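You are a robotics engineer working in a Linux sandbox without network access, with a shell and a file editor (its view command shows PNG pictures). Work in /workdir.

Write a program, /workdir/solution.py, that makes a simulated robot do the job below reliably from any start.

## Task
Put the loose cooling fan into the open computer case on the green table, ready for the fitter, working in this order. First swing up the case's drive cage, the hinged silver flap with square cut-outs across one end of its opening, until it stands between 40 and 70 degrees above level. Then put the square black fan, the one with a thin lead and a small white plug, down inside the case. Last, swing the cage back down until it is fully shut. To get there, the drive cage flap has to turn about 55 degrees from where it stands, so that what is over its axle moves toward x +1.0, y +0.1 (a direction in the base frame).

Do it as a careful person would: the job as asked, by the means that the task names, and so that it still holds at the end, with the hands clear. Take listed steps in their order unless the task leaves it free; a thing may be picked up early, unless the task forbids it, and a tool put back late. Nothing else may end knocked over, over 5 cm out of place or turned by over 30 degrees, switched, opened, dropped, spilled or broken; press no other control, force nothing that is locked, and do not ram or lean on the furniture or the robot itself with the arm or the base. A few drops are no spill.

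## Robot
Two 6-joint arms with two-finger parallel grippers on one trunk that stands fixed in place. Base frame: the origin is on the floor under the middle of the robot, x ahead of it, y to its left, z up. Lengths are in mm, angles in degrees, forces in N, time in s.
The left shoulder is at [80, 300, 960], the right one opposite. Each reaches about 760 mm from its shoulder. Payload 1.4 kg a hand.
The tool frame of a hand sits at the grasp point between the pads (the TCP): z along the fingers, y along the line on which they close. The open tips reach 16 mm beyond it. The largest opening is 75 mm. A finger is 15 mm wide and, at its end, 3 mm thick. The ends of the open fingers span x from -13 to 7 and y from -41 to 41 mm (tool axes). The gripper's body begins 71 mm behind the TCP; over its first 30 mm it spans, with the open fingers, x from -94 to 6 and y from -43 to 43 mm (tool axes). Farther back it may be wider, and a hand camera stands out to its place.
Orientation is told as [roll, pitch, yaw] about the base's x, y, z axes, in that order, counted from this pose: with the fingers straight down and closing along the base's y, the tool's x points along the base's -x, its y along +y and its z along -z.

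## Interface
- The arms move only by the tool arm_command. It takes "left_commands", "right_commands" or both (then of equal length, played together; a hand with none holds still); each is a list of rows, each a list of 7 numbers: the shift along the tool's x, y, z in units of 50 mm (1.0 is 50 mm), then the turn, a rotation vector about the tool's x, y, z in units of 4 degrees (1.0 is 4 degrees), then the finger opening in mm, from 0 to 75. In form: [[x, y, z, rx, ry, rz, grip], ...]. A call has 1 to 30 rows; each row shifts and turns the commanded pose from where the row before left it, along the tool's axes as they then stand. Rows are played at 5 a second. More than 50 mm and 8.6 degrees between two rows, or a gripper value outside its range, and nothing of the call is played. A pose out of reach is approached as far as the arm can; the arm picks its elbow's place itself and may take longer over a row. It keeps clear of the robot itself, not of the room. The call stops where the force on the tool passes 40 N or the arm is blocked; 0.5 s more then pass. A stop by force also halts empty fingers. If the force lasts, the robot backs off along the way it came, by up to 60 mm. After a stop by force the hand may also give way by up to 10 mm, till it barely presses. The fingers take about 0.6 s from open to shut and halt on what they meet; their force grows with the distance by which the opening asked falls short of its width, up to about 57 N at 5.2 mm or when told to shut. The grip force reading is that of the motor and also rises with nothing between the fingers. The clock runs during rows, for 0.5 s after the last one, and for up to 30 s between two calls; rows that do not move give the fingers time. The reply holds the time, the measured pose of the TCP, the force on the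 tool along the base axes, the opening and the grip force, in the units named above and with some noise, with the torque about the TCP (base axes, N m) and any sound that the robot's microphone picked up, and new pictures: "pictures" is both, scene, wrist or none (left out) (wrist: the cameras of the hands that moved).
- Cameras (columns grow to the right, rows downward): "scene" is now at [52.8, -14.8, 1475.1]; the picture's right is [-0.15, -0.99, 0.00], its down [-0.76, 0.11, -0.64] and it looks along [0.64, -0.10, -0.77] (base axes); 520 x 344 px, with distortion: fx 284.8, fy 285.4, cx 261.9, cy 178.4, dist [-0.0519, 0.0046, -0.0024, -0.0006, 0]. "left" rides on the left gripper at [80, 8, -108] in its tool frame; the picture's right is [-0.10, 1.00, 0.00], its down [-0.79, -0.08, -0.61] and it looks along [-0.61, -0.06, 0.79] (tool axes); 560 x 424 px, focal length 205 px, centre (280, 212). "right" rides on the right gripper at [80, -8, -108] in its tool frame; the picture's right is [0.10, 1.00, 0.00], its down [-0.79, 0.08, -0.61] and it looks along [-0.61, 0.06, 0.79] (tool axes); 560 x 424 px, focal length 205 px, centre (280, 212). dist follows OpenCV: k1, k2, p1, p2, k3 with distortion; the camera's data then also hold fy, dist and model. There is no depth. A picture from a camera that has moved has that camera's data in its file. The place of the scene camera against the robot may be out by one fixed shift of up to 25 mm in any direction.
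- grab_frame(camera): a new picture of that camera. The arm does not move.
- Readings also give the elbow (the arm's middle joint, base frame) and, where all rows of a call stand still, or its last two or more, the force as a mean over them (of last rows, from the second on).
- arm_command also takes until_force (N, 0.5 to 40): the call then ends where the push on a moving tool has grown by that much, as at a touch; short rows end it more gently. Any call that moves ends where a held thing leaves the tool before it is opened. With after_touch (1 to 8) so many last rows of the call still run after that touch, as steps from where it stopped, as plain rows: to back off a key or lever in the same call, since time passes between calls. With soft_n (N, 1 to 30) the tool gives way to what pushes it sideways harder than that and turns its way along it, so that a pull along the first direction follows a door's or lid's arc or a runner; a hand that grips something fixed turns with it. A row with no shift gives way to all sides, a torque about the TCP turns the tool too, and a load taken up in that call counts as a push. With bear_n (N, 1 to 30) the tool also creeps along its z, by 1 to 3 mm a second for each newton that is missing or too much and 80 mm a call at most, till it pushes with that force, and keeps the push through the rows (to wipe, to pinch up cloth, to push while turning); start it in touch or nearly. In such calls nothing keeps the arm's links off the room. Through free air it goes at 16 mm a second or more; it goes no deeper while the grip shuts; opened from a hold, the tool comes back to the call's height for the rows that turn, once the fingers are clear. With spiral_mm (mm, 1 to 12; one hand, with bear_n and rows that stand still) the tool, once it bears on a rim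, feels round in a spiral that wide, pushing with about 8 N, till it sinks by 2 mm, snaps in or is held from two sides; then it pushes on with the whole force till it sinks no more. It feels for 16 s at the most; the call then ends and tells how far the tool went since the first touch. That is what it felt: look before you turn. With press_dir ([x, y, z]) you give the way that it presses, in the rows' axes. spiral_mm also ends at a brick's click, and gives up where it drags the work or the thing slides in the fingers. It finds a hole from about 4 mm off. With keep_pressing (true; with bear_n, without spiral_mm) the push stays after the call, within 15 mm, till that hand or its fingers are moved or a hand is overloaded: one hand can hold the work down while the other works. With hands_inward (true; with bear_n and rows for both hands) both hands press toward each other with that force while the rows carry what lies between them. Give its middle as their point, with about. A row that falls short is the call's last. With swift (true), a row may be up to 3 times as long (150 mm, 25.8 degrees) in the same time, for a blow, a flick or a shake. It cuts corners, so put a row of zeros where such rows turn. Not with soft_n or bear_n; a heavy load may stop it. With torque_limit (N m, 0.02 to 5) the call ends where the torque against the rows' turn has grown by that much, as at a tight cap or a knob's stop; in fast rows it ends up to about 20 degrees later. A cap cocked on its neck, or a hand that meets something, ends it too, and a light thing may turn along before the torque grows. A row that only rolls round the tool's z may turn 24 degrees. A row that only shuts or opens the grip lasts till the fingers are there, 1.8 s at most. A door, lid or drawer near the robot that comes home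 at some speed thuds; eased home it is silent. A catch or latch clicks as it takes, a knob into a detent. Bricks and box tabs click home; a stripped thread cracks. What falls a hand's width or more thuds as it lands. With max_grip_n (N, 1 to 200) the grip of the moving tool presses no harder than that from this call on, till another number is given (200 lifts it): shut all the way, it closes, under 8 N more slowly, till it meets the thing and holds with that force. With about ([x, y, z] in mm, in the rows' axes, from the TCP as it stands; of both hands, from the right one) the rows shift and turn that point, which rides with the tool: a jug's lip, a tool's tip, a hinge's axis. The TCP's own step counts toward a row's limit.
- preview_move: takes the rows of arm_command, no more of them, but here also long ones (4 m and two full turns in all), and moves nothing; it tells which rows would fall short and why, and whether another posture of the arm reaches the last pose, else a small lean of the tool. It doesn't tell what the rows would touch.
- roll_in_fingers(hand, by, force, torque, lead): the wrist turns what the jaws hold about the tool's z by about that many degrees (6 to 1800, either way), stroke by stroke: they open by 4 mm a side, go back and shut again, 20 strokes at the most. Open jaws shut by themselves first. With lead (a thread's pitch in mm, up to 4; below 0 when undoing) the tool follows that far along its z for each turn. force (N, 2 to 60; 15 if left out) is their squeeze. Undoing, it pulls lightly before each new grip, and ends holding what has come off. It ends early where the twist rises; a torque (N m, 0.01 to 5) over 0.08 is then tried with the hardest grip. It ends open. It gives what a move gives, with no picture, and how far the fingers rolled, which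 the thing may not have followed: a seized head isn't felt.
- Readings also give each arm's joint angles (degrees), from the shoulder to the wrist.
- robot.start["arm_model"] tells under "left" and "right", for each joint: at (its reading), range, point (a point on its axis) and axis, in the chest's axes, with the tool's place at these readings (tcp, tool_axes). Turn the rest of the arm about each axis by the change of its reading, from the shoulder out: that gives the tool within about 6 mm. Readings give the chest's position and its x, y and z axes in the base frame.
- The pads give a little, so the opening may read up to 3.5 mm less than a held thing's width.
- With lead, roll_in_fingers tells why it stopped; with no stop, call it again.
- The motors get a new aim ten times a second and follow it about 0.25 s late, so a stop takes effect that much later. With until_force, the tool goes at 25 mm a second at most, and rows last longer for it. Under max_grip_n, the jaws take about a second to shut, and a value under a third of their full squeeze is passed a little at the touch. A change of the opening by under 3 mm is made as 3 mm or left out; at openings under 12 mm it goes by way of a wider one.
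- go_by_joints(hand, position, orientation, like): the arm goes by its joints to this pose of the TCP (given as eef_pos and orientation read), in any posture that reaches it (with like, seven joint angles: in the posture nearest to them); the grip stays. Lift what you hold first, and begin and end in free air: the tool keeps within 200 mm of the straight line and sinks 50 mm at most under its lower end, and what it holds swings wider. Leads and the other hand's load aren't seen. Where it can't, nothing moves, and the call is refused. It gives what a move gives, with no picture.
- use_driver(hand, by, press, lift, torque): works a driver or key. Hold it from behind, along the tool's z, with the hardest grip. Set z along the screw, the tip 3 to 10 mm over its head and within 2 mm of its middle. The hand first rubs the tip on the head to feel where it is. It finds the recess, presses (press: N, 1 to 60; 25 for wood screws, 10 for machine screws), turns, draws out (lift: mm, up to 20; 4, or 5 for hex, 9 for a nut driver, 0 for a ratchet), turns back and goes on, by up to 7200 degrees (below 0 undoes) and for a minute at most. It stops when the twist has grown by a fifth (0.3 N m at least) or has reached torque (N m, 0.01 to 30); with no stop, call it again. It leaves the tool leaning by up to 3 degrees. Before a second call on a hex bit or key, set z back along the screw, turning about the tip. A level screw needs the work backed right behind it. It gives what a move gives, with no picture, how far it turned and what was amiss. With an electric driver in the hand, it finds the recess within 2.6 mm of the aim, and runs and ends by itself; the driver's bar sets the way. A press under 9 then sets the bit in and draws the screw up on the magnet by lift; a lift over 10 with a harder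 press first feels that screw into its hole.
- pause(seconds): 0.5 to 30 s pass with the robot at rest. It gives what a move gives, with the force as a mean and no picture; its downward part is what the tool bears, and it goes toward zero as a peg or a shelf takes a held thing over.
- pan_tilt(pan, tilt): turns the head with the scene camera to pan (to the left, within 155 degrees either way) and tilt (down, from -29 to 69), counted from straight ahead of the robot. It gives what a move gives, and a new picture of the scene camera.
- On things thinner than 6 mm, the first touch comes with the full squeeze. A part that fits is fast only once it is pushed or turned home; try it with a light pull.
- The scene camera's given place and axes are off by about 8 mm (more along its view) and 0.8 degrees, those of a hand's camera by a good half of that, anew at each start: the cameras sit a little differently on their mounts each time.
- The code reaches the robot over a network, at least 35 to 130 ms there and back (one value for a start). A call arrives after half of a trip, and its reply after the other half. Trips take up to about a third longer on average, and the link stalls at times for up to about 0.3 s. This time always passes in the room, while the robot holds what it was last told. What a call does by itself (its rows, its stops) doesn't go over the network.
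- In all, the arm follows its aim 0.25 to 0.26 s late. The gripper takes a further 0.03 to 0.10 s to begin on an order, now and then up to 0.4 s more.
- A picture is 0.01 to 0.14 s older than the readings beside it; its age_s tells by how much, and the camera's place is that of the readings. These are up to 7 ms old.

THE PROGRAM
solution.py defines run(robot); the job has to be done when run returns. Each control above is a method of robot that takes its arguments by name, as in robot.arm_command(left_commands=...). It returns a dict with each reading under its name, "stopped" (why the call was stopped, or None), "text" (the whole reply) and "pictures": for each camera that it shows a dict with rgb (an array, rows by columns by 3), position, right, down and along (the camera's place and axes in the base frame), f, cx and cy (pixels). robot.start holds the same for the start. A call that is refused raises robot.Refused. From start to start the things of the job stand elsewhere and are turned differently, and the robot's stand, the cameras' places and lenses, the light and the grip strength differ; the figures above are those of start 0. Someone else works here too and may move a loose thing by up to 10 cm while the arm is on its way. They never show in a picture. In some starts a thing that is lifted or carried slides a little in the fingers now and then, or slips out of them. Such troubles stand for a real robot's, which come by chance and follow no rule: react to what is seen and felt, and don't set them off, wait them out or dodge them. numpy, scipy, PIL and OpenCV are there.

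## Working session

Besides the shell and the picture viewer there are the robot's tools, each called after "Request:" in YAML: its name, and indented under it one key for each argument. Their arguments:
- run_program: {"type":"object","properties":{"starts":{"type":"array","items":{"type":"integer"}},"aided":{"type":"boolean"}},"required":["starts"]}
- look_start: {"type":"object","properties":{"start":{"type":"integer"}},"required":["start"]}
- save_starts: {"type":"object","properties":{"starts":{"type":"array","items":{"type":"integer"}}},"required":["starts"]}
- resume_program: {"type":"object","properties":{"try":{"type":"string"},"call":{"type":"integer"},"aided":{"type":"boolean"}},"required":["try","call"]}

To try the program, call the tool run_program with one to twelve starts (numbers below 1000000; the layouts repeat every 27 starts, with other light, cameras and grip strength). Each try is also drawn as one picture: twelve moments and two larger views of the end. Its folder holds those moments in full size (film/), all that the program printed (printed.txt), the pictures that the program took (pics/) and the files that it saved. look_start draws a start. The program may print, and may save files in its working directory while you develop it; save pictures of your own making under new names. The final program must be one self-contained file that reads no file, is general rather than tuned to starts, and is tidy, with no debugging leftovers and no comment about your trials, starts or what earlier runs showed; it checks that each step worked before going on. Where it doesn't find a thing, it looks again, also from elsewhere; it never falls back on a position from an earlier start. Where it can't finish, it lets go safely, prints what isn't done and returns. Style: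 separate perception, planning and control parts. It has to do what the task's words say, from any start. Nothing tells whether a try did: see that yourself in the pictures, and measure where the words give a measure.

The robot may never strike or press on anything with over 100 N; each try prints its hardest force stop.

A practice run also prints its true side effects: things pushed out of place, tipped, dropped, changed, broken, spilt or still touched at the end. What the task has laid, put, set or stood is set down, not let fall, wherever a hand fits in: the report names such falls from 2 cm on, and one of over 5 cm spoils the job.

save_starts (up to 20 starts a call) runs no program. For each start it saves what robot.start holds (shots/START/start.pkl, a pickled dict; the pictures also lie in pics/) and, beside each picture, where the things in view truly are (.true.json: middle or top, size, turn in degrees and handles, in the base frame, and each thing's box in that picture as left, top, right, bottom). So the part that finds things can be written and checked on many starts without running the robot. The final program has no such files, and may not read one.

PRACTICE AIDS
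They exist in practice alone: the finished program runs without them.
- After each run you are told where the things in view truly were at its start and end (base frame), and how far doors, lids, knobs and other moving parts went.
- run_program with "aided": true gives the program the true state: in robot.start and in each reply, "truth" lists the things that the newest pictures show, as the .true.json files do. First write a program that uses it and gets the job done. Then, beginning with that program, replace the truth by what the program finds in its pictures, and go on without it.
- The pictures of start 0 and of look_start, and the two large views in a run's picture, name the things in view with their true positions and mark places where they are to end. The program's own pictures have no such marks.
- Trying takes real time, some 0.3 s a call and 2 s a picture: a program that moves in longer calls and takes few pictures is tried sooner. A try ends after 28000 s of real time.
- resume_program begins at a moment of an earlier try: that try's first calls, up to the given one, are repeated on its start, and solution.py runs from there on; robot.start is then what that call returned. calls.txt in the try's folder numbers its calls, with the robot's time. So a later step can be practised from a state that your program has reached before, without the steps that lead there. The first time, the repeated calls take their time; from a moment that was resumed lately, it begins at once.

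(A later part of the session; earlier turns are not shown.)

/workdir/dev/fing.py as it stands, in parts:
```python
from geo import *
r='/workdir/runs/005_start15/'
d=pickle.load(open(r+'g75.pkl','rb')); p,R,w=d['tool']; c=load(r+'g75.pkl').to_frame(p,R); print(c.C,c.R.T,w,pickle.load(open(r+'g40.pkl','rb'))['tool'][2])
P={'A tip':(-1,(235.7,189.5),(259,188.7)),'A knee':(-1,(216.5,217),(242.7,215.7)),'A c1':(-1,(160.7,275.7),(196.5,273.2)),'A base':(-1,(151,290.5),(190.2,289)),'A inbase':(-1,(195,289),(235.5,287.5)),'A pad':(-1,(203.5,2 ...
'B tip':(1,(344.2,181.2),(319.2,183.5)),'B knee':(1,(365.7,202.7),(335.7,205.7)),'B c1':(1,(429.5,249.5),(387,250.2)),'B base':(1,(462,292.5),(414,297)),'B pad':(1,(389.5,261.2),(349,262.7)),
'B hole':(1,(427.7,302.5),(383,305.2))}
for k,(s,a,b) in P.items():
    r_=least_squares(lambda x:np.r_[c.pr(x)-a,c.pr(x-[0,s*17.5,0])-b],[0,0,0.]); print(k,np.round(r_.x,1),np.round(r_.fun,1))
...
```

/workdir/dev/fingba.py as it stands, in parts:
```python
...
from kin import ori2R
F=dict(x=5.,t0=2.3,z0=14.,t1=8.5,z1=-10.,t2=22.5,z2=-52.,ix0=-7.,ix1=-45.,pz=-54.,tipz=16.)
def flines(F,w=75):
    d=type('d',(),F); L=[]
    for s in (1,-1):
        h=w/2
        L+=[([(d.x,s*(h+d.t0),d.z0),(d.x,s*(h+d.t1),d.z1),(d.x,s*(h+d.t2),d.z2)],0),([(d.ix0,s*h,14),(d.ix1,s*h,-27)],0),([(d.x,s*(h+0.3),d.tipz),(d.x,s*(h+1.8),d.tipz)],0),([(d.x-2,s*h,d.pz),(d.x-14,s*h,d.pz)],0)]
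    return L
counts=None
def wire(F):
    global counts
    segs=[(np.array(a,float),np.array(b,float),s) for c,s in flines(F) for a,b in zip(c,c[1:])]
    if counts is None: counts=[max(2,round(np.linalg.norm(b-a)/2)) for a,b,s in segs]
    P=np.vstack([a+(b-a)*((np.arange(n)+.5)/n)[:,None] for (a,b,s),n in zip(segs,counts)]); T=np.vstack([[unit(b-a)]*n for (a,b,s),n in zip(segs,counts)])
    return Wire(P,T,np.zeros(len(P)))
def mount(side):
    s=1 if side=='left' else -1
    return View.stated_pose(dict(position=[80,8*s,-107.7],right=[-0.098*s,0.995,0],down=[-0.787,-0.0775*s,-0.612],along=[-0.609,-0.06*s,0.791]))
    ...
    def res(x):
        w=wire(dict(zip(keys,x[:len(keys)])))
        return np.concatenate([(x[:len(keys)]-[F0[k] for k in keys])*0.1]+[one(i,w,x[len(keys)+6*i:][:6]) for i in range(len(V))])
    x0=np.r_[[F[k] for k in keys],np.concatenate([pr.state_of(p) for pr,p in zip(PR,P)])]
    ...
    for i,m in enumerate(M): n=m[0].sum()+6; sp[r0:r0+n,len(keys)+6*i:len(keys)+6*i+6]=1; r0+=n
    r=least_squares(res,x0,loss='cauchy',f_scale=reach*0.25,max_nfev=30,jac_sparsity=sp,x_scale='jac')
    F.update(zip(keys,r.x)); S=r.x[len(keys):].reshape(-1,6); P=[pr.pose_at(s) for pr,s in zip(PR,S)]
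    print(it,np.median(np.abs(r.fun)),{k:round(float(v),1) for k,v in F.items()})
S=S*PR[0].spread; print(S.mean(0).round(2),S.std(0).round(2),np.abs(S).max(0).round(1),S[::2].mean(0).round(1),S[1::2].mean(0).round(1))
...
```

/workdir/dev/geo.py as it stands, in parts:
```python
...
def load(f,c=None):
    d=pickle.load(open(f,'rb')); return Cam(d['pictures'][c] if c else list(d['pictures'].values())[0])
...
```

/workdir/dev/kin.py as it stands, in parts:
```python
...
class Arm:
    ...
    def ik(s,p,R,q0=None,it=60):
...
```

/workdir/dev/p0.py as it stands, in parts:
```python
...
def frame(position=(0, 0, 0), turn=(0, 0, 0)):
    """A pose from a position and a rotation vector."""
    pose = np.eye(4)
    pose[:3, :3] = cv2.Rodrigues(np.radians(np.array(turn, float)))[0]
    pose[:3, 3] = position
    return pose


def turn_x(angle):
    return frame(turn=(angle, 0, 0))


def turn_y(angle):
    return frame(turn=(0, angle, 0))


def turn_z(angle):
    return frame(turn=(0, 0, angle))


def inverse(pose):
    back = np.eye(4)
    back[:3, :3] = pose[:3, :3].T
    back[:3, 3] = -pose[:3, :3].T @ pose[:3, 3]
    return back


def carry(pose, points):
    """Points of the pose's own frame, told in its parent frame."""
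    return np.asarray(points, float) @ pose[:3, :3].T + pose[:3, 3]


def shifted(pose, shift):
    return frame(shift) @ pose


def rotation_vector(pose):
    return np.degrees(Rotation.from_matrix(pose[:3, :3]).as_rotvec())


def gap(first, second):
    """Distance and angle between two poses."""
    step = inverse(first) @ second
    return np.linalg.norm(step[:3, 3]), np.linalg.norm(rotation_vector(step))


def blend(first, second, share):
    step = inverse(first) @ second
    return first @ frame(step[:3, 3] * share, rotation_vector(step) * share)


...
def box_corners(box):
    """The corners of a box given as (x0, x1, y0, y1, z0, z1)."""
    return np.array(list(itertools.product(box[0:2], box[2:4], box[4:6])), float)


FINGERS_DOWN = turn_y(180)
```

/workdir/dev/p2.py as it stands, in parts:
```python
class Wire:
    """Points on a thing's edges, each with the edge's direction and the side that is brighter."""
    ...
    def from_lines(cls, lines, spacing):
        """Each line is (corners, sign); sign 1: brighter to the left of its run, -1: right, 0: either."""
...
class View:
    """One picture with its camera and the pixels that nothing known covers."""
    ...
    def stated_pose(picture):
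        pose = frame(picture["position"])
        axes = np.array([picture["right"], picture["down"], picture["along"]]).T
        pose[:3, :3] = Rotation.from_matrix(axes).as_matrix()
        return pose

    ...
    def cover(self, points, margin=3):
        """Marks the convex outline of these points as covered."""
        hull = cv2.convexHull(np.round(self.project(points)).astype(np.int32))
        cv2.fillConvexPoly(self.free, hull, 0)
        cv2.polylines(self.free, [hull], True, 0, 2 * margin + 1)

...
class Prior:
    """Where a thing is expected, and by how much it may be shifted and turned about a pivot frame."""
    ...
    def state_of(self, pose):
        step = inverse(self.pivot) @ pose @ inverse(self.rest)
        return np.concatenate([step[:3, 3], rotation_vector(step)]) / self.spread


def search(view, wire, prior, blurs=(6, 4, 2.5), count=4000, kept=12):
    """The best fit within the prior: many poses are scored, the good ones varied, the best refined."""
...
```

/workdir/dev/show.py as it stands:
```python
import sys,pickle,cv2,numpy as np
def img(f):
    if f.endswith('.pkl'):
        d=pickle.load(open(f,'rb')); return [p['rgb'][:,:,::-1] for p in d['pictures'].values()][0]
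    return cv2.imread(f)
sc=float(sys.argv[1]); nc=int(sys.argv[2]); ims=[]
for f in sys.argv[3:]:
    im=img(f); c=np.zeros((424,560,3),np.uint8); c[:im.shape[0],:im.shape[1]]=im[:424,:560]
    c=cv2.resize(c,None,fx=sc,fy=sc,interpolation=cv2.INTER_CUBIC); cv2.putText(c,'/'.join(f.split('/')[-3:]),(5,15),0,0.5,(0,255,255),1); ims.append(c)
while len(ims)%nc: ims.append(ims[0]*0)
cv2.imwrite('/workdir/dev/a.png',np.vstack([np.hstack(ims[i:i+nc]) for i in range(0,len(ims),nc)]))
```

View /workdir/dev/a.png

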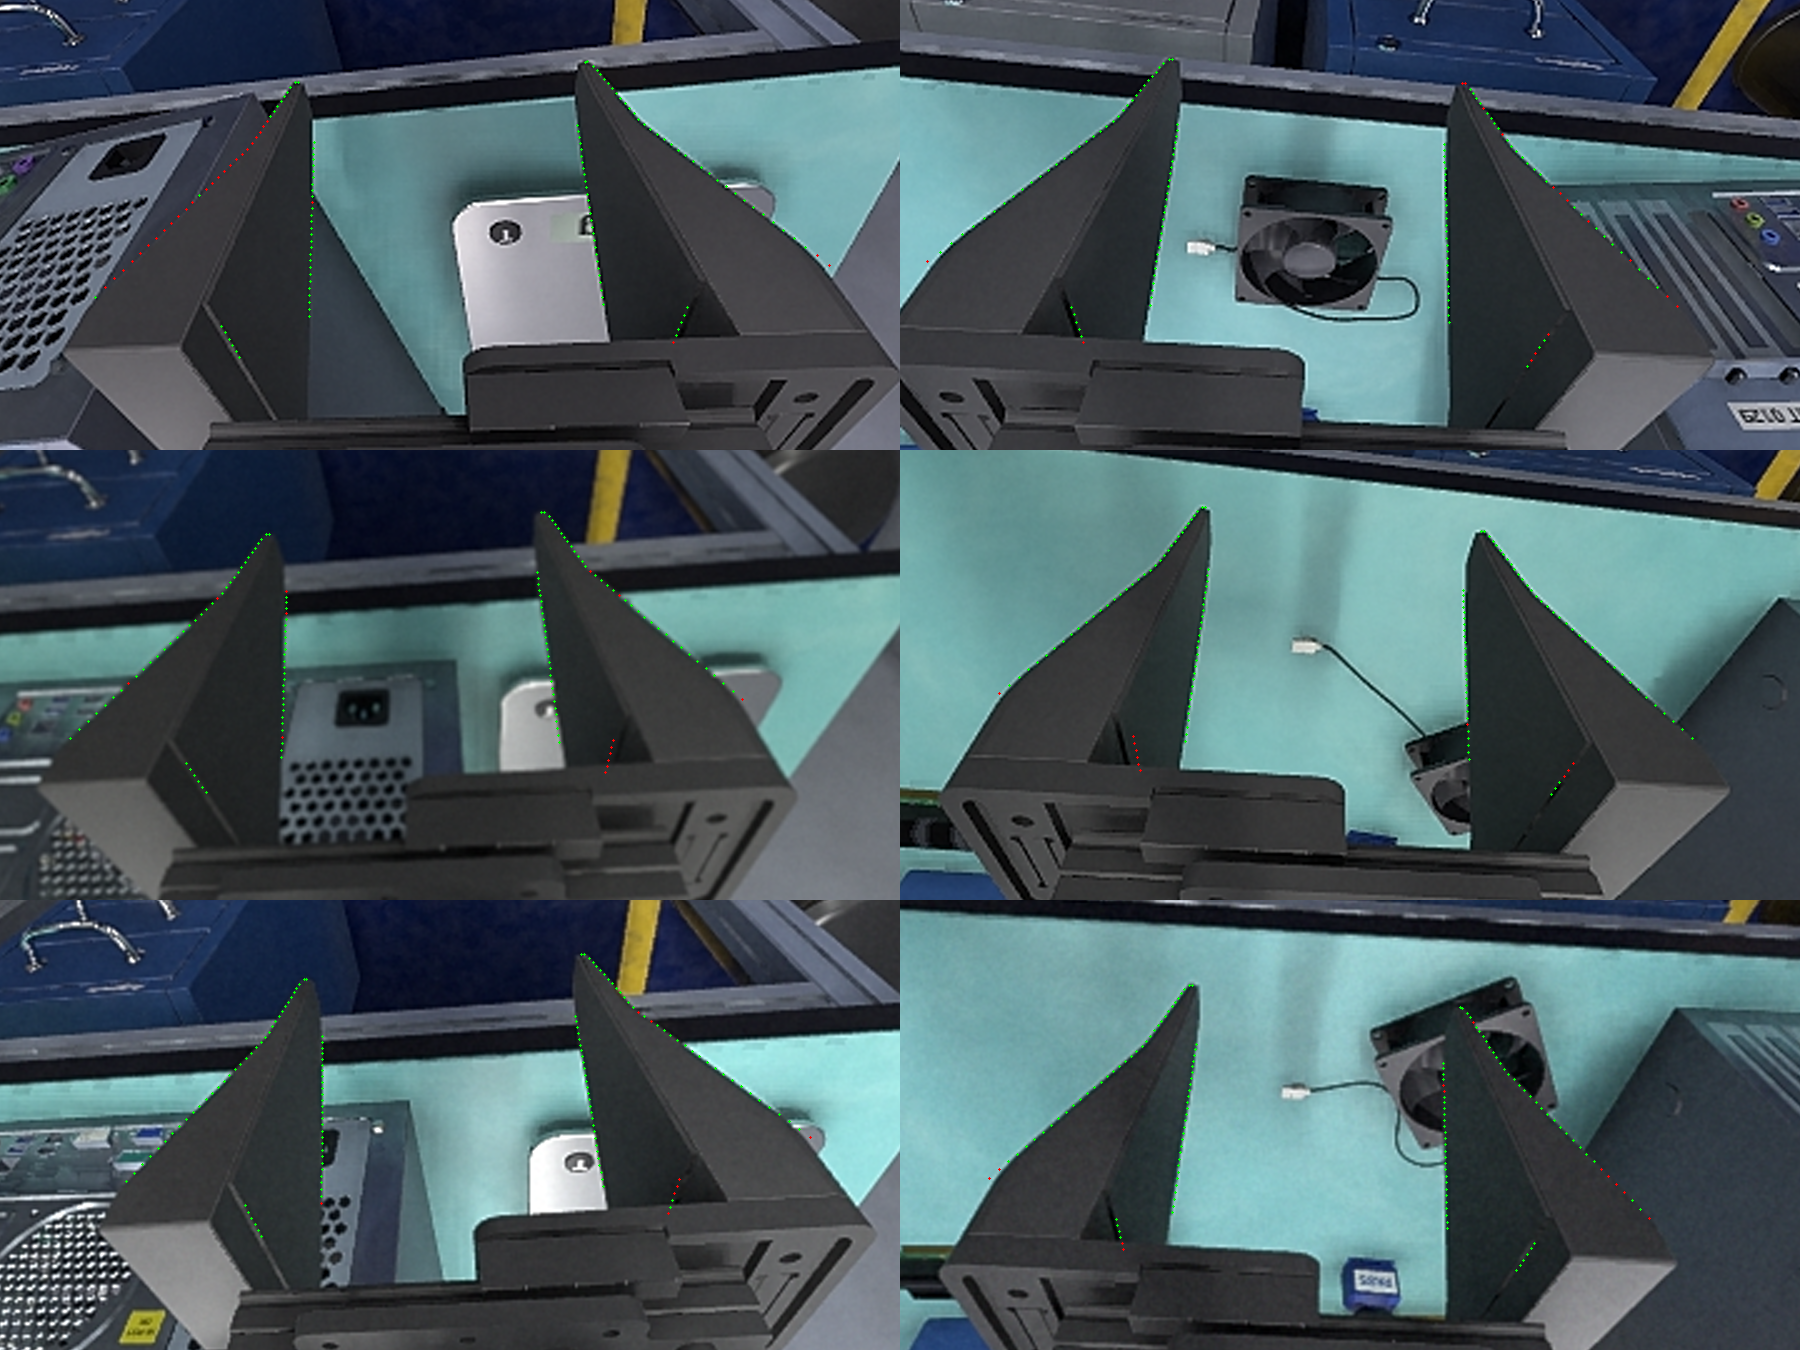

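```bash
cd /workdir/dev; python3 - <<'E'
s=open('fingba.py').read()
s=s.replace("F=dict(x=5.,t0=2.3,z0=14.,t1=8.5,z1=-10.,t2=22.5,z2=-52.,ix0=-7.,ix1=-45.,pz=-54.,tipz=16.)","F=dict(x=5.5,t0=3.3,z0=14.,t1=8.,z1=-11.,t2=23.,z2=-48.,ix0=-9.,ix1=-42.,iy0=0.5,iy1=2.5,tipz=16.,t3=9.,z3=-14.)")
s=s.replace("[([(d.x,s*(h+d.t0),d.z0),(d.x,s*(h+d.t1),d.z1),(d.x,s*(h+d.t2),d.z2)],0),([(d.ix0,s*h,14),(d.ix1,s*h,-27)],0),([(d.x,s*(h+0.3),d.tipz),(d.x,s*(h+1.8),d.tipz)],0),([(d.x-2,s*h,d.pz),(d.x-14,s*h,d.pz)],0)]",
"[([(d.x,s*(h+d.t0),13),(d.x,s*(h+d.t1),-9)],0),([(d.x,s*(h+d.t3),-14),(d.x,s*(h+d.t2),-46)],0),([(-8,s*(h+d.iy0),12),(-42,s*(h+d.iy1),-25)],0),([(d.x-1,s*(h+0.8),d.tipz),(d.x-1,s*(h+2.4),d.tipz)],0)]")
s=s.replace("def wire(F):","def wire(F,w=75):").replace("for c,s in flines(F) for","for c,s in flines(F,w) for")
s=s.replace("s*0.5]","s*0.5]").replace("[(x[:len(keys)]-[F0[k] for k in keys])*0.1]","[(x[:len(keys)]-[F0[k] for k in keys])*0.1+0]")
s=s.replace("    print(it,np","    print(it,S.mean(0).round(2),np")
s=s.replace("max_nfev=30,jac_sparsity=sp,x_scale='jac'","max_nfev=6,jac=lambda x:approx_derivative(res,x,sparsity=sp,method='2-point').toarray()")
s="from scipy.optimize._numdiff import approx_derivative\n"+s
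s+='''
r='/workdir/runs/005_start15/'
for n in ('g75','g40','g0'):
    d=pickle.load(open(r+n+'.pkl','rb')); v=View(d['pictures']['left'],mount('left')); pr=Prior(np.eye(4),v.pose,(4,4,5),0.3); w=d['tool'][2]
    ft=search(v,wire(F,w),pr,blurs=(4,2.5,1.5)); print(n,w,ft.share,(pr.state_of(ft.pose)*pr.spread).round(1))
'''
open('fingba.py','w').write(s)
E
time python3 fingba.py
```

```text
0 [ 0.04  0.08 -0.12 -0.06  0.1   0.11] 0.16219760255539611 {'x': 6.4, 't0': 2.8, 'z0': 14.0, 't1': 6.6, 'z1': -11.0, 't2': 21.2, 'z2': -48.0, 'ix0': -9.0, 'ix1': -42.0, 'iy0': -0.3, 'iy1': 1.6, 'tipz': 15.8, 't3': 7.8, 'z3': -14.0}
1 [ 0.04  0.   -0.06 -0.04  0.14  0.15] 0.153606454674259 {'x': 6.3, 't0': 2.8, 'z0': 14.0, 't1': 6.5, 'z1': -11.0, 't2': 21.1, 'z2': -48.0, 'ix0': -9.0, 'ix1': -42.0, 'iy0': -0.3, 'iy1': 1.7, 'tipz': 15.7, 't3': 7.7, 'z3': -14.0}
2 [ 0.04  0.01 -0.04 -0.    0.12  0.13] 0.14787832339795237 {'x': 6.2, 't0': 2.9, 'z0': 14.0, 't1': 6.6, 'z1': -11.0, 't2': 21.2, 'z2': -48.0, 'ix0': -9.0, 'ix1': -42.0, 'iy0': -0.3, 'iy1': 1.7, 'tipz': 15.8, 't3': 7.8, 'z3': -14.0}
3 [ 0.04  0.   -0.04  0.    0.13  0.12] 0.14660615190642923 {'x': 6.2, 't0': 2.9, 'z0': 14.0, 't1': 6.6, 'z1': -11.0, 't2': 21.2, 'z2': -48.0, 'ix0': -9.0, 'ix1': -42.0, 'iy0': -0.3, 'iy1': 1.7, 'tipz': 15.7, 't3': 7.8, 'z3': -14.0}
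4 [ 0.05 -0.   -0.03  0.02  0.1   0.12] 0.13780974760513243 {'x': 6.1, 't0': 3.0, 'z0': 14.0, 't1': 6.7, 'z1': -11.0, 't2': 21.3, 'z2': -48.0, 'ix0': -9.0, 'ix1': -42.0, 'iy0': -0.3, 'iy1': 1.7, 'tipz': 15.9, 't3': 7.9, 'z3': -14.0}
5 [ 0.05 -0.01 -0.03  0.03  0.1   0.11] 0.13917996501301122 {'x': 6.0, 't0': 3.0, 'z0': 14.0, 't1': 6.7, 'z1': -11.0, 't2': 21.3, 'z2': -48.0, 'ix0': -9.0, 'ix1': -42.0, 'iy0': -0.3, 'iy1': 1.7, 'tipz': 15.8, 't3': 7.9, 'z3': -14.0}
[ 0.19 -0.06 -0.13  0.01  0.04  0.05] [3.03 2.96 4.66 0.36 0.39 0.34] [ 8.1  9.6 11.3  0.9  1.6  0.8] [-0.   0.5 -0.7  0.1  0.2  0.1] [ 0.4 -0.6  0.4 -0.1 -0.1  0. ]
[0.78, 0.92, 0.89, 0.85, 0.72, 0.95, 0.87, 0.93, 0.87, 0.97, 0.9, 0.92, 0.32, 0.98, 0.86, 0.87, 0.88, 0.85, 0.91, 0.97, 0.9, 0.89, 0.9, 0.94, 0.71, 0.93, 0.77, 0.94, 0.81, 0.9, 0.93, 0.88, 0.79, 0.91, 0.51, 0.96, 0.92, 0.95, 0.82, 0.94, 0.89, 0.87, 0.71, 0.93, 0.9, 0.9, 0.88, 0.93, 0.8, 0.85, 0.88, 0.91, 0.9, 0.97]
g75 74.9 0.8822767921476004 [ 7.1 -1.8  3.5  0.1 -0.  -0.2]
g40 40.2 0.6680479252044147 [ 7.2 -1.7  2.7  0.1 -0.  -0. ]
g0 0.0 0.5462143205081266 [ 5.4 -2.  -1.4  0.   0.1  0. ]
real	0m24.551s
user	0m32.662s
sys	0m1.227s
```

```bash
cd /workdir/dev; cat > p1.py <<'E'

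# ----------------------------------------------------------------------------------------------
# Shapes of the things and of the hand
# ----------------------------------------------------------------------------------------------

def circle(x, y, z, radius, sides):
    angles = np.linspace(0, 2 * np.pi, sides + 1)
    return [(x + radius * np.cos(a), y + radius * np.sin(a), z) for a in angles]


def rectangle(x0, x1, y0, y1, z):
    return [(x0, y0, z), (x1, y0, z), (x1, y1, z), (x0, y1, z), (x0, y0, z)]


# The case's frame lies on the table under its middle, with x toward the flap's hinge.
RIM_HEIGHT = 160
HINGE = frame((151, 0, 157))
CASE_LINES = [
    ([(-172, -163, 158), (-172, 77, 158)], 1),
    ([(-185.8, 170, 158), (-185.8, -178, 158)], 1),
    ([(20, -166.5, 158), (-166, -166.5, 158)], 1),
    ([(-180, -188, 158.6), (180, -188, 158.6)], 0),
    ([(-180, 185, 158.6), (180, 185, 158.6)], 0),
    ([(-38, 150.3, 157.3), (40, 150.3, 157.3)], 1),
    ([(-160, 78.5, 149.2), (-39.3, 78.5, 149.2), (-39.3, 148, 149.2)], 1),
    ([(41.4, 148, 154.7), (41.4, 108, 154.7)], 1),
    (circle(-71, -20.5, 70.5, 17.1, 16), 1),
]
FLAP_LINES = [
    ([(24.3, 90, 153.4), (24.3, -160, 153.4)], 1),
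    (rectangle(110.1, 145.5, 33.5, 69, 154.8), -1),
    (rectangle(106.8, 145.5, -33.9, 4, 154.8), -1),
    (rectangle(67.7, 145.5, -101.3, -65.1, 154.8), -1),
    (rectangle(67.7, 145.5, -160.9, -131, 154.8), -1),
]

# The fan's frame lies under the middle of its lower face.
FAN_BOX = (-40, 40, -40, 40, 0, 25)
FAN_LINES = [(carry(turn_z(angle), [(40, -36, 25), (40, 36, 25)]), 0) for angle in range(0, 360, 90)] + [
    (circle(0, 0, 25, 38, 32), -1),
    (circle(0, 0, 22, 15.3, 16), 0),
]


def finger_lines(opening):
    """The fingers' outline as a hand's camera sees it, in the tool frame."""
    edges = [[(6, 3, 13), (6, 6.7, -9)], [(6, 7.9, -14), (6, 21.3, -46)],
             [(-8, -0.3, 12), (-42, 1.7, -25)], [(5, 0.8, 15.8), (5, 2.4, 15.8)]]
    return [([(x, side * (opening / 2 + y), z) for x, y, z in edge], 0) for side in (1, -1) for edge in edges]


def hand_hulls(opening):
    """Convex parts of the hand that cover its camera's picture, in the tool frame."""
    finger = [(6, 0, 16), (6, 3, 16), (-8, 0, 16), (6, 25, -60), (6, 0, -60), (-70, 0, -60), (-70, 25, -60)]
    fingers = [[(x, side * (opening / 2 + y), z) for x, y, z in finger] for side in (1, -1)]
    return fingers + [box_corners((-90, 7, -45 - opening / 4, 45 + opening / 4, -140, -56))]


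# ----------------------------------------------------------------------------------------------
# Perception
# ----------------------------------------------------------------------------------------------
E
cat > p4.py <<'E'


def tool_pose(position, heading, tilt, roll):
    """A tool pose whose fingers lean from straight down by tilt toward the heading."""
    return frame(position, (0, 0, heading)) @ turn_y(-tilt) @ FINGERS_DOWN @ turn_z(roll)


class Kinematics:
    """An arm as heading, three link pitches in its plane, and the tool's side lean and roll."""

    def __init__(self, start, side):
        model = start["arm_model"][side]
        chest = frame(start["chest position"])
        chest[:3, :3] = np.array(start["chest axes"]).T
        points, axes = carry(chest, model["point"]), np.array(model["axis"]) @ chest[:3, :3].T
        tool = chest @ frame(model["tcp"])
        tool[:3, :3] = chest[:3, :3] @ np.array(model["tool_axes"]).T
        wrist = points[5] + axes[5] * ((points[6] - points[5]) @ axes[5])
        self.wrist_in_tool = carry(inverse(tool), wrist)
        self.root = np.array([*points[0][:2], points[1][2]])
        self.lengths = np.linalg.norm(np.diff([self.root, *points[[1, 3, 4]], wrist], axis=0), axis=1)
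        used = [0, 1, 3, 4, 5, 6]
        limits = np.array(model["range"])[used] - np.array(model["at"])[used, None]
        limits[0] = np.sort(limits[0] * np.sign(axes[0][2]))
        self.limits = limits + self.joints(tool[None])[0][:, None]

    def joints(self, poses):
        """Joint angles for tool poses; a pose beyond the stretched arm gives an elbow angle below zero."""
        wrist = poses[:, :3, :3] @ self.wrist_in_tool + poses[:, :3, 3] - self.root
        heading = np.arctan2(wrist[:, 1], wrist[:, 0])
        ahead = np.stack([np.cos(heading), np.sin(heading), 0 * heading], axis=1)
        left = np.cross((0, 0, 1), ahead)
        fingers = poses[:, :3, 2]
        pitch = np.pi - np.arctan2((fingers * ahead).sum(axis=1), -fingers[:, 2])
        lean = np.arcsin(np.clip((fingers * left).sum(axis=1), -1, 1))
        below = ahead * np.cos(pitch)[:, None] - np.outer(np.sin(pitch), (0, 0, 1))
        roll = np.arctan2(-(below * poses[:, :3, 1]).sum(axis=1), (below * poses[:, :3, 0]).sum(axis=1))
        offset, upper, fore, hand = self.lengths
        out = np.hypot(wrist[:, 0], wrist[:, 1]) - offset - hand * np.sin(pitch)
        up = wrist[:, 2] - hand * np.cos(pitch)
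        cosine = (out ** 2 + up ** 2 - upper ** 2 - fore ** 2) / (2 * upper * fore)
        bend = np.arccos(np.clip(cosine, -1, 1))
        shoulder = np.arctan2(out, up) - np.arctan2(fore * np.sin(bend), upper + fore * np.cos(bend))
        elbow = bend - np.sqrt(2 * np.maximum(cosine - 1, 0))
        return np.degrees(np.stack([heading, shoulder, elbow, pitch - shoulder - bend, lean, roll], axis=1))

    def links(self, joints):
        """Elbow, end of the forearm and wrist for rows of joint angles."""
        angles = np.radians(joints)
        pitches = np.hstack([np.full((len(joints), 1), np.pi / 2), np.cumsum(angles[:, 1:4], axis=1)])
        out = np.cumsum(self.lengths * np.sin(pitches), axis=1)
        up = np.cumsum(self.lengths * np.cos(pitches), axis=1)
        points = np.stack([out * np.cos(angles[:, :1]), out * np.sin(angles[:, :1]), up], axis=-1)
        return self.root + points[:, 1:]

    def pose(self, joints):
        wrist = self.links(joints[None])[0, -1]
        turned = turn_z(joints[0]) @ turn_y(joints[1:4].sum()) @ turn_x(-joints[4]) @ turn_z(joints[5])
        return frame(wrist) @ turned @ frame(-self.wrist_in_tool)

    def slack(self, joints):
        """Degrees left to the nearest joint limit."""
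        return np.minimum(joints - self.limits[:, 0], self.limits[:, 1] - joints).min(axis=1)

    def sweep(self, start, goal):
        """Tool poses on the way from one pose to another with all joints moving evenly."""
        first, last = self.joints(np.array([start, goal]))
        count = int(np.abs(last - first).max() / 6) + 1
        return [self.pose(first + (last - first) * i / count) for i in range(1, count)] + [goal]
E
cat > p6.py <<'E'


# ----------------------------------------------------------------------------------------------
# Control
# ----------------------------------------------------------------------------------------------

class Hand:
    """Moves one hand by absolute poses and keeps its latest readings."""

    def __init__(self, robot, side):
        self.robot, self.side = robot, side
        self.arm = Kinematics(robot.start, side)
        self.read(robot.start)
        self.aim, self.grip = self.pose, 75.0
        self.mount = inverse(self.pose) @ View.stated_pose(robot.start["pictures"][side])
        self.mount_error = np.eye(4)

    def read(self, reply):
        self.reply = reply
        angles = reply[self.side + "_orientation"]
        self.pose = frame(reply[self.side + "_eef_pos"]) @ turn_z(angles[2]) @ turn_y(angles[1])
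        self.pose = self.pose @ turn_x(angles[0]) @ FINGERS_DOWN
        self.opening = reply[self.side + "_gripper_width"]

    def play(self, rows, **options):
        """Plays rows in as many calls as needed; false if the robot stopped them."""
        for first in range(0, len(rows), 30):
            commands = {self.side + "_commands": [[float(x) for x in row] for row in rows[first:first + 30]]}
            self.read(self.robot.arm_command(**commands, **options))
            if self.reply["stopped"]:
                self.aim = self.pose
                return False
        return True

    def move(self, way, stride=40, grip=None, **options):
        """Leads the commanded pose through the poses of the way, stride mm a row at the most."""
        self.grip = self.grip if grip is None else grip
        rows = []
        for goal in way:
            start = self.aim
            distance, angle = gap(start, goal)
            count = int(max(distance / stride, angle / min(8, 0.4 * stride))) + 1
            for i in range(count):
                pose = blend(start, goal, (i + 1) / count)
                step = inverse(self.aim) @ pose
                rows.append([*step[:3, 3] / 50, *rotation_vector(step) / 4, self.grip])
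                self.aim = pose
        return self.play(rows, **options)

    def wait(self, rows=1, grip=None, **options):
        self.grip = self.grip if grip is None else grip
        return self.play([[0] * 6 + [self.grip]] * rows, **options)

    def toward(self, goal, share=1.0):
        """The command that should bring the tool to the goal if it keeps trailing as it does now."""
        return goal @ blend(np.eye(4), inverse(self.pose) @ self.aim, share)

    def settle(self, goal, within=1.5, tries=4, stride=15):
        """Corrects the command until the readings are at the goal."""
        for _ in range(tries):
            distance, angle = gap(self.pose, goal)
            if distance < within and angle < within:
                return True
            if not self.move([self.toward(goal)], stride):
                return False
        return gap(self.pose, goal)[0] < 3 * within

    def look(self):
        """A view from the hand's camera, with the hand's own parts masked."""
        self.wait(pictures="wrist")
        picture = self.reply["pictures"][self.side]
        view = View(picture, self.pose @ self.mount)
        for hull in hand_hulls(self.opening):
            view.cover(carry(self.pose, hull))
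        return view

    def calibrate(self):
        """Finds how the camera sits on the hand from the outline of the open fingers."""
        self.wait(pictures="wrist")
        view = View(self.reply["pictures"][self.side], self.mount)
        wire = Wire.from_lines(finger_lines(self.opening), 2)
        fit = search(view, wire, Prior(np.eye(4), self.mount, (4, 4, 6), 0.4), blurs=(4, 2.5, 1.5), kept=8)
        if fit.share > 0.65:
            self.mount = inverse(fit.pose) @ self.mount
        print('calib', self.side, fit.share, np.round(fit.pose[:3, 3], 1))
        return fit.share > 0.65
E
cat > dbg.py <<'E'


import pickle
np.set_printoptions(suppress=True, linewidth=200)
def tr(rep): return {t['name']: t for t in rep.get('truth', [])}
def keep(name, x): pickle.dump(x, open(name + '.pkl', 'wb'))
def st(h, tag='', goal=None):
    T = tr(h.reply); g = h.aim if goal is None else goal
    f = T.get('case fan', {})
    print(tag, h.reply['clock'], 'p', h.pose[:3, 3].round(1), 'err', (h.pose[:3, 3] - g[:3, 3]).round(1), rotation_vector(h.pose @ inverse(g)).round(1), 'F', h.reply[h.side + '_force'], 'w', h.opening, h.reply[h.side + '_grip_force'],
          '| fan', f.get('centre'), f.get('yaw'), f.get('tilt'), 'rotor', T.get('fan rotor', {}).get('now'), 'flap', T.get('drive cage flap', {}).get('now'), h.reply['stopped'] or '')
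def true_fan(T): f = T['case fan']; return frame((*f['centre'][:2], f['foot_top_z'][1] - 25), (0, 0, f['yaw']))
def true_case(T): f = T['computer case']; return frame((*f['centre'][:2], 780), (0, 0, f['yaw'] + 90))
def go(h, goal, **k):
    assert h.arm.slack(h.arm.joints(goal[None]))[0] > 0, h.arm.joints(goal[None])
    return h.move(h.arm.sweep(h.aim, goal), **k)
E
cat > e4.py <<'E'
def run(robot):
    R = Hand(robot, 'right'); fan = true_fan(tr(robot.start)); FW = Wire.from_lines(FAN_LINES, 3)
    R.calibrate()
    R.move([shifted(R.pose, (0, 0, 40))])
    best = None
    for k in range(4):
        for roll in (0, 180):
            G = turn_z(90 * k) @ frame((0, -39, 25)) @ FINGERS_DOWN @ turn_z(roll) @ frame((0, 0, -16))
            j = R.arm.joints((fan @ G)[None]); c = abs(j[0, 5]) + 0.1 * (fan @ G)[0, 3]
            if best is None or c < best[0]: best = c, G
    G = best[1]
    go(R, shifted(fan @ G, (0, 0, 70)), grip=75)
    for hgt in (70, 25):
        R.settle(shifted(fan @ G, (0, 0, hgt))); v = R.look(); pr = Prior(fan, frame(v.pose[:3, 3]), 12, 2.5); ft = search(v, FW, pr)
        print('fit', ft.hits, ft.shown, (pr.state_of(ft.pose) * pr.spread).round(1)); fan = ft.pose
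    R.wait(3, grip=24)
    R.settle(shifted(fan @ G, (0, 0, 6))); st(R, 'above', shifted(fan @ G, (0, 0, 6)))
    for d in range(3, -22, -3):
        g = shifted(fan @ G, (0, 0, d)); R.move([shifted(R.aim, (0, 0, -3))], pictures='wrist'); st(R, f'd{d}', fan @ G)
    R.wait(5, grip=0, pictures='wrist'); st(R, 'shut', fan @ G)
    R.move([shifted(R.aim, (0, 0, 60))], stride=10, pictures='both'); st(R, 'up', fan @ G)
    R.move([shifted(R.aim, (0, 0, 60))], stride=20, pictures='both'); st(R, 'up', fan @ G)
    go(R, tool_pose((560, -250, 1130), 0, 70, 0), pictures='both'); st(R, 'high'); print(tr(R.reply).get('fan plug'), tr(R.reply).get('fan lead'))
    R.wait(10, pictures='both'); st(R, 'high'); print(tr(R.reply).get('fan plug'), tr(R.reply).get('fan lead'))
E
cat > mk.sh <<'E'
#!/bin/bash
cd /workdir/dev; cat "$@" > ../solution.py
E
./mk.sh p0.py p1.py p2.py p4.py p6.py dbg.py e4.py; cat > t2.py <<'E'
exec(open('/workdir/solution.py').read())
d=pickle.load(open('/workdir/shots/15/start.pkl','rb'))
import kin
for side in ('left','right'):
    K=Kinematics(d,side); print(K.lengths,K.wrist_in_tool,K.limits.round(1).tolist())
    A=kin.Arm(d,side)
    for o in ((10,30,50),(-20,60,-90)):
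        T=tool_pose((560,200 if side=='left' else -200,950),*o); j=K.joints(T[None]); print(j.round(1),A.ik(T[:3,3],T[:3,:3])[0].round(1),gap(K.pose(j[0]),T))
E
python3 t2.py
```

```text
[ 20.00025    263.96639938 252.23879559  73.99113694] [ -43.99828013   -0.0116349  -166.31703603] [[-173.0, 148.0], [-88.0, 118.0], [-11.8, 161.2], [-74.2, 101.8], [-88.0, 88.0], [-117.4, 118.6]]
[[-17.7  38.6  49.6  64.7  13.5  25.5]] [ 17.7  38.6  63.4  50.9 103.5 -25.5] (np.float64(0.0), np.float64(1.1831344718865972e-14))
[[ -1.4  18.9 104.3  -1.8 -16.  -80.4]] [  1.4  18.9 118.  -15.6  74.   80.5] (np.float64(2.4116620165382783e-13), np.float64(1.70066071537169e-14))
[ 20.00025    263.9914582  252.18598296  74.00007536] [ -44.01271463   -0.03296049 -166.30670933] [[-148.0, 173.0], [-88.0, 118.0], [-11.8, 161.2], [-74.2, 101.8], [-87.1, 88.9], [-118.0, 118.0]]
[[ 7.2 32.7 59.5 57.8  1.4 47.6]] [ 7.2 32.7 73.3 44.  88.6 47.6] (np.float64(1.1368683772161603e-13), np.float64(1.1143410638038362e-14))
[[ 26.7  27.7  88.8  13.5 -39.  -62.1]] [ 26.7  27.7 102.6  -0.3 129.1 -62.1] (np.float64(0.0), np.float64(1.2987204502106909e-14))
```

Request:
run_program:
  starts: [15]
  aided: true

```text
start 15: the program ran to its end; ended at 36 s after 29 calls; force stops 0; side effects: none; picture: runs/007_start15/film.png
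truly, at the start (base frame, mm): drive cage flap middle [725.0, 61.0, 932.0], turned to -0.0 degrees (shut 0.0, open 95.0); case fan middle [490.0, -212.0, 792.0], turned 120.0 degrees; computer case middle [635.0, 82.0, 860.0], turned -90.0 degrees; fan rotor middle [490.0, -212.0, 794.0], turned to 0.0 degrees (shut 0.0, open 360.0); fan plug middle [520.0, -304.0, 783.0], turned -180.0 degrees; power supply fan rotor middle [469.0, 204.0, 883.0], turned to 0.0 degrees (shut 0.0, open 360.0); fan lead middle [551.0, -233.0, 781.0]; kitchen scale tare button middle [494.0, 365.0, 799.0], slid to -0.0 (shut 0.0, open 2.0); card slot cover middle [462.0, -28.0, 841.0], turned -90.0 degrees; kitchen scale middle [580.0, 420.0, 789.0], turned -90.0 degrees; pass stamp middle [730.0, -230.0, 815.0], turned -100.0 degrees; dust brush middle [727.0, -410.0, 786.0], turned -180.0 degrees; processor fan rotor middle [564.0, 61.0, 844.0], turned to -0.0 degrees (shut 0.0, open 360.0); top grey drawer cabinet drawer middle [578.0, -430.0, 537.0], slid to 0.0 (shut 0.0, open 315.0); low-profile memory module middle [637.0, 62.0, 805.0], turned -90.0 degrees; graphics card middle [742.0, -542.0, 787.0], turned -180.0 degrees
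truly, at the end (base frame, mm): drive cage flap middle [725.0, 61.0, 932.0], turned to -0.0 degrees (shut 0.0, open 95.0); case fan middle [490.0, -212.0, 792.0], turned 120.0 degrees; computer case middle [635.0, 82.0, 860.0], turned -90.0 degrees; power supply fan rotor middle [469.0, 204.0, 883.0], turned to -0.0 degrees (shut 0.0, open 360.0); kitchen scale tare button middle [494.0, 365.0, 799.0], slid to -0.0 (shut 0.0, open 2.0); kitchen scale middle [580.0, 420.0, 789.0], turned -90.0 degrees; fan rotor middle [490.0, -212.0, 794.0], turned to 0.0 degrees (shut 0.0, open 360.0); fan lead middle [551.0, -233.0, 781.0]; pass stamp middle [730.0, -230.0, 815.0], turned -100.0 degrees; processor fan rotor middle [564.0, 61.0, 844.0], turned to 0.0 degrees (shut 0.0, open 360.0); card slot cover middle [462.0, -28.0, 841.0], turned -90.0 degrees; dust brush middle [727.0, -410.0, 786.0], turned -180.0 degrees; low-profile memory module middle [637.0, 62.0, 805.0], turned -90.0 degrees
truly, parts that move: drive cage flap turns from 0 (shut) to 95 (open) degrees: -0 at the start, -0 to -0 on the way, -0 at the end; fan rotor turns from 0 (shut) to 360 (open) degrees: 0 at the start, 0 to 0 on the way, 0 at the end; power supply fan rotor turns from 0 (shut) to 360 (open) degrees: 0 at the start, 0 to 0 on the way, -0 at the end; kitchen scale tare button slides from 0 (shut) to 2 (open) mm: -0 at the start, -0 to -0 on the way, -0 at the end; processor fan rotor turns from 0 (shut) to 360 (open) degrees: -0 at the start, -0 to -0 on the way, 0 at the end; top grey drawer cabinet drawer slides from 0 (shut) to 315 (open) mm: 0 at the start, 0 to 0 on the way, 0 at the end; top blue drawer cabinet drawer slides from 0 (shut) to 315 (open) mm: 0 at the start, 0 to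 0 on the way, 0 at the end
.0] 120.0 0 rotor 0.0 flap -0.0 
d0 20.0 p [ 477.1 -177.4  863.6] err [ 5.1  1.2 43.4] [ 3.2 -1.3  0.7] F [1.7, -1.9, 5.5] w 23.8 0.1 | fan [490.0, -212.0, 792.0] 120.0 0 rotor 0.0 flap -0.0 
d-3 20.8 p [ 477.3 -177.4  863.4] err [ 5.3  1.2 43.2] [ 3.4 -1.3  0.7] F [2.9, 1.1, 6.8] w 23.8 0.0 | fan [490.0, -212.0, 792.0] 120.0 0 rotor 0.0 flap -0.0 
d-6 21.5 p [ 477.1 -177.   862.8] err [ 5.1  1.6 42.6] [ 3.6 -1.3  0.7] F [4.7, -0.1, 8.7] w 23.8 0.1 | fan [490.0, -212.0, 792.0] 120.0 0 rotor 0.0 flap -0.0 
d-9 22.3 p [ 477.2 -176.7  862.4] err [ 5.2  1.9 42.2] [ 3.9 -1.3  0.7] F [6.2, 0.4, 8.8] w 23.8 0.1 | fan [490.0, -212.0, 792.0] 120.0 0 rotor 0.0 flap -0.0 
d-12 23.1 p [ 477.5 -176.3  861.7] err [ 5.5  2.3 41.5] [ 4.  -1.5  0.7] F [2.1, 0.0, 10.6] w 23.8 0.1 | fan [490.0, -212.0, 792.0] 120.0 0 rotor 0.0 flap -0.0 
d-15 23.8 p [ 477.4 -176.   861.3] err [ 5.4  2.6 41.1] [ 4.2 -1.5  0.7] F [3.8, -0.6, 11.3] w 23.8 0.1 | fan [490.0, -212.0, 792.0] 120.0 0 rotor 0.0 flap -0.0 
d-18 24.6 p [ 477.6 -175.6  860.5] err [ 5.6  3.  40.3] [ 4.7 -1.5  0.7] F [3.3, -1.0, 12.0] w 23.8 0.0 | fan [490.0, -212.0, 792.0] 120.0 0 rotor 0.0 flap -0.0 
d-21 25.3 p [ 477.7 -175.4  860.3] err [ 5.7  3.2 40.1] [ 4.7 -1.5  0.7] F [1.4, -0.8, 12.0] w 23.8 0.0 | fan [490.0, -212.0, 792.0] 120.0 0 rotor 0.0 flap -0.0 
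shut 27.1 p [ 477.6 -175.5  860.3] err [ 5.6  3.1 40.1] [ 4.7 -1.5  0.6] F [0.3, -2.0, 11.5] w 0.0 40.8 | fan [490.0, -212.0, 792.0] 120.0 0 rotor 0.0 flap -0.0 
up 28.9 p [ 474.3 -176.7  889.5] err [ 2.3  1.9 69.3] [ 2.9 -0.7  0.6] F [-5.9, -2.8, -1.8] w 0.0 40.5 | fan [490.0, -212.0, 792.0] 120.0 0 rotor 0.0 flap -0.0 
up 30.2 p [ 473.  -175.9  944.1] err [  1.    2.7 123.9] [ 2.9 -1.   0.7] F [-4.8, -2.1, -2.2] w 0.0 40.8 | fan [490.0, -212.0, 792.0] 120.0 0 rotor 0.0 flap -0.0 
high 33.6 p [ 560.  -243.2 1113.4] err [  0.    6.8 -16.6] [-1.3 -0.6  0.1] F [3.9, 1.4, 1.3] w 0.0 40.7 | fan [490.0, -212.0, 792.0] 120.0 0 rotor 0.0 flap -0.0 
None {'name': 'fan lead', 'centre': [551.0, -233.0, 781.0], 'corners': [[520.0, -297.0, 783.0], [590.0, -210.0, 781.0], [576.0, -192.0, 781.0], [513.0, -262.0, 781.0]], 'top_z': 783.0}
high 36.2 p [ 560.  -243.4 1113.2] err [  0.    6.6 -16.8] [-1.4 -0.6  0. ] F [4.7, 0.9, 0.8] w 0.0 41.0 | fan [490.0, -212.0, 792.0] 120.0 0 rotor 0.0 flap -0.0 
None {'name': 'fan lead', 'centre': [551.0, -233.0, 781.0], 'corners': [[520.0, -297.0, 783.0], [590.0, -210.0, 781.0], [576.0, -192.0, 781.0], [513.0, -262.0, 781.0]], 'top_z': 783.0}
```

```bash
cd /workdir/runs/007_start15; head -8 printed.txt | cut -c1-200; ls pics; python3 ../../dev/show.py 1.3 2 film/04* film/07* $(ls pics/*right.png | sed -n '4p;10p')
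```

```text
calib right 0.8693279494274018 [-8.8  2.4  2.2]
fit 152.0684804953504 187 [ 3.5  4.1  0.6 -1.4  0.5  1.1]
fit 148.97070582988545 178 [-0.9  0.2  0.3 -0.5 -0.5 -0. ]
above 18.5 p [ 470.1 -177.3  864.9] err [-1.9  1.3 38.7] [3.5 0.6 0.9] F [-0.2, -0.1, 0.9] w 23.8 0.0 | fan [490.0, -212.0, 792.0] 120.0 0 rotor 0.0 flap -0.0 stopped in row 3 (right hand): the arm wa
d3 19.2 p [ 477.  -177.5  863.7] err [ 5.   1.1 43.5] [ 3.3 -1.2  0.7] F [-2.9, -1.1, 4.2] w 23.8 0.0 | fan [490.0, -212.0, 792.0] 120.0 0 rotor 0.0 flap -0.0 
d0 20.0 p [ 477.1 -177.4  863.6] err [ 5.1  1.2 43.4] [ 3.2 -1.3  0.7] F [1.7, -1.9, 5.5] w 23.8 0.1 | fan [490.0, -212.0, 792.0] 120.0 0 rotor 0.0 flap -0.0 
d-3 20.8 p [ 477.3 -177.4  863.4] err [ 5.3  1.2 43.2] [ 3.4 -1.3  0.7] F [2.9, 1.1, 6.8] w 23.8 0.0 | fan [490.0, -212.0, 792.0] 120.0 0 rotor 0.0 flap -0.0 
d-6 21.5 p [ 477.1 -177.   862.8] err [ 5.1  1.6 42.6] [ 3.6 -1.3  0.7] F [4.7, -0.1, 8.7] w 23.8 0.1 | fan [490.0, -212.0, 792.0] 120.0 0 rotor 0.0 flap -0.0 
000_left.json
000_left.png
000_right.json
000_right.png
000_scene.json
000_scene.png
001_right.json
001_right.png
009_right.json
009_right.png
013_right.json
013_right.png
019_right.json
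019_right.png
020_right.json
020_right.png
021_right.json
021_right.png
022_right.json
022_right.png
023_right.json
023_right.png
025_right.json
025_right.png
026_right.json
026_right.png
027_right.json
027_right.png
028_right.json
028_right.png
029_right.json
029_right.png
030_right.json
030_right.png
030_scene.json
030_scene.png
031_right.json
031_right.png
031_scene.json
031_scene.png
032_right.json
032_right.png
032_scene.json
032_scene.png
033_right.json
033_right.png
033_scene.json
033_scene.png
```

View /workdir/dev/a.png

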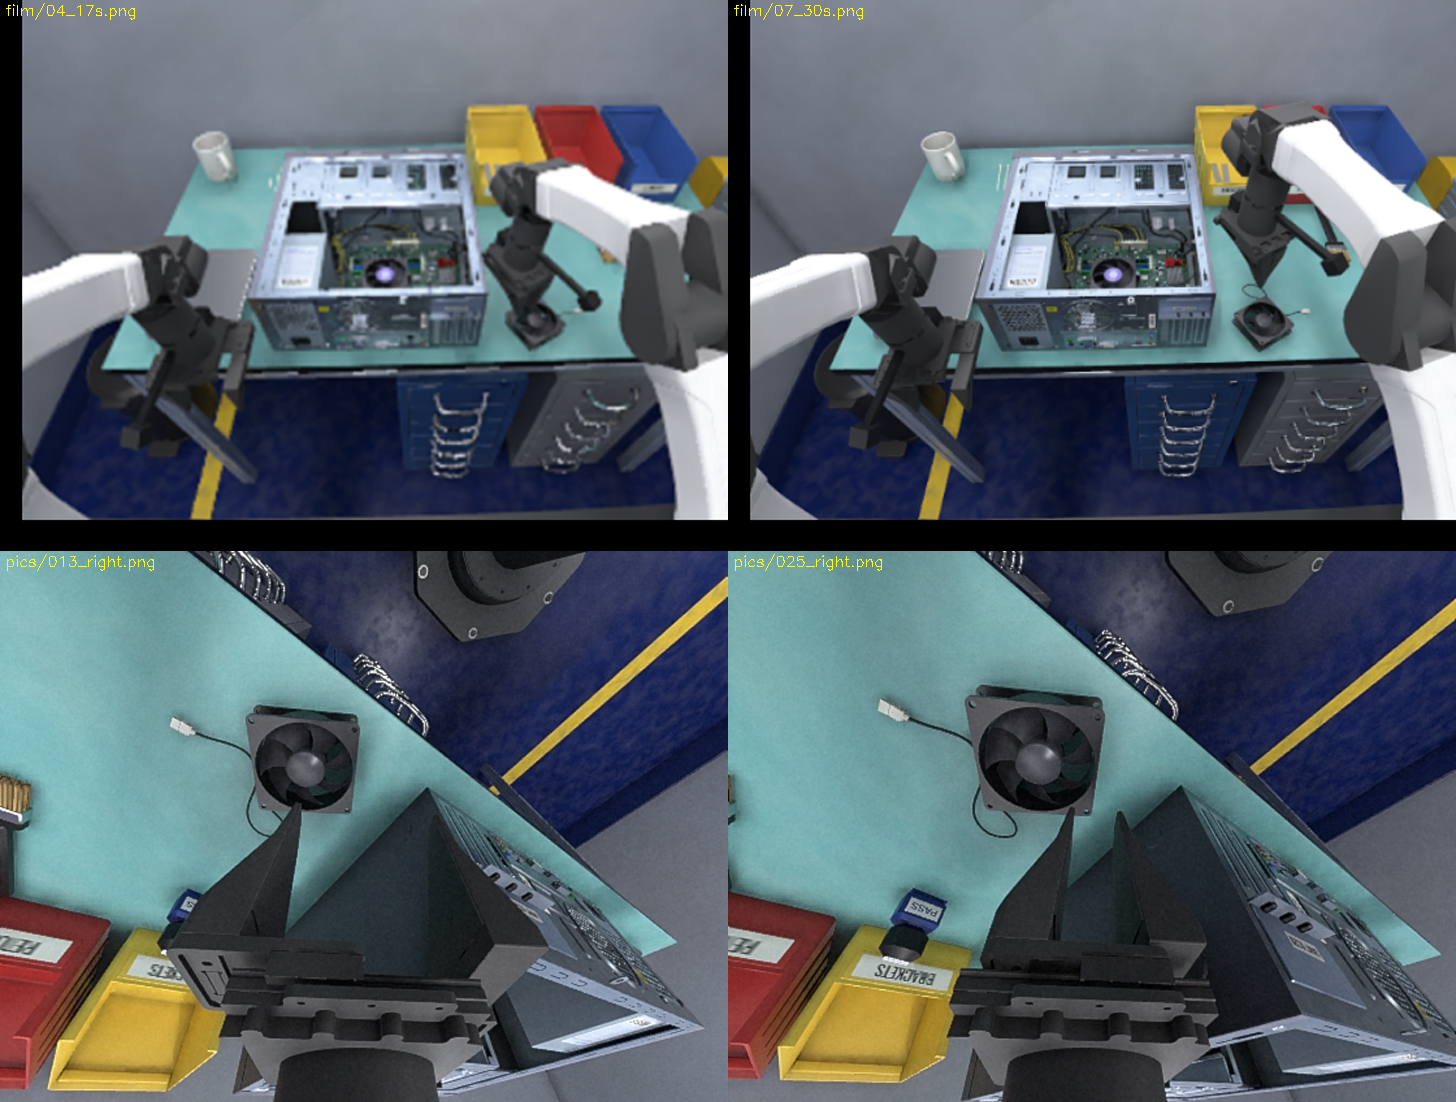

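```bash
cd /workdir/dev; sed -i 's/c = abs(j\[0, 5\]) + 0.1 \* (fan @ G)\[0, 3\]/c = abs(j[0, 5]) + (fan @ G)[1, 3]/' e4.py; ./mk.sh p0.py p1.py p2.py p4.py p6.py dbg.py e4.py
```

```text
(no output)
```

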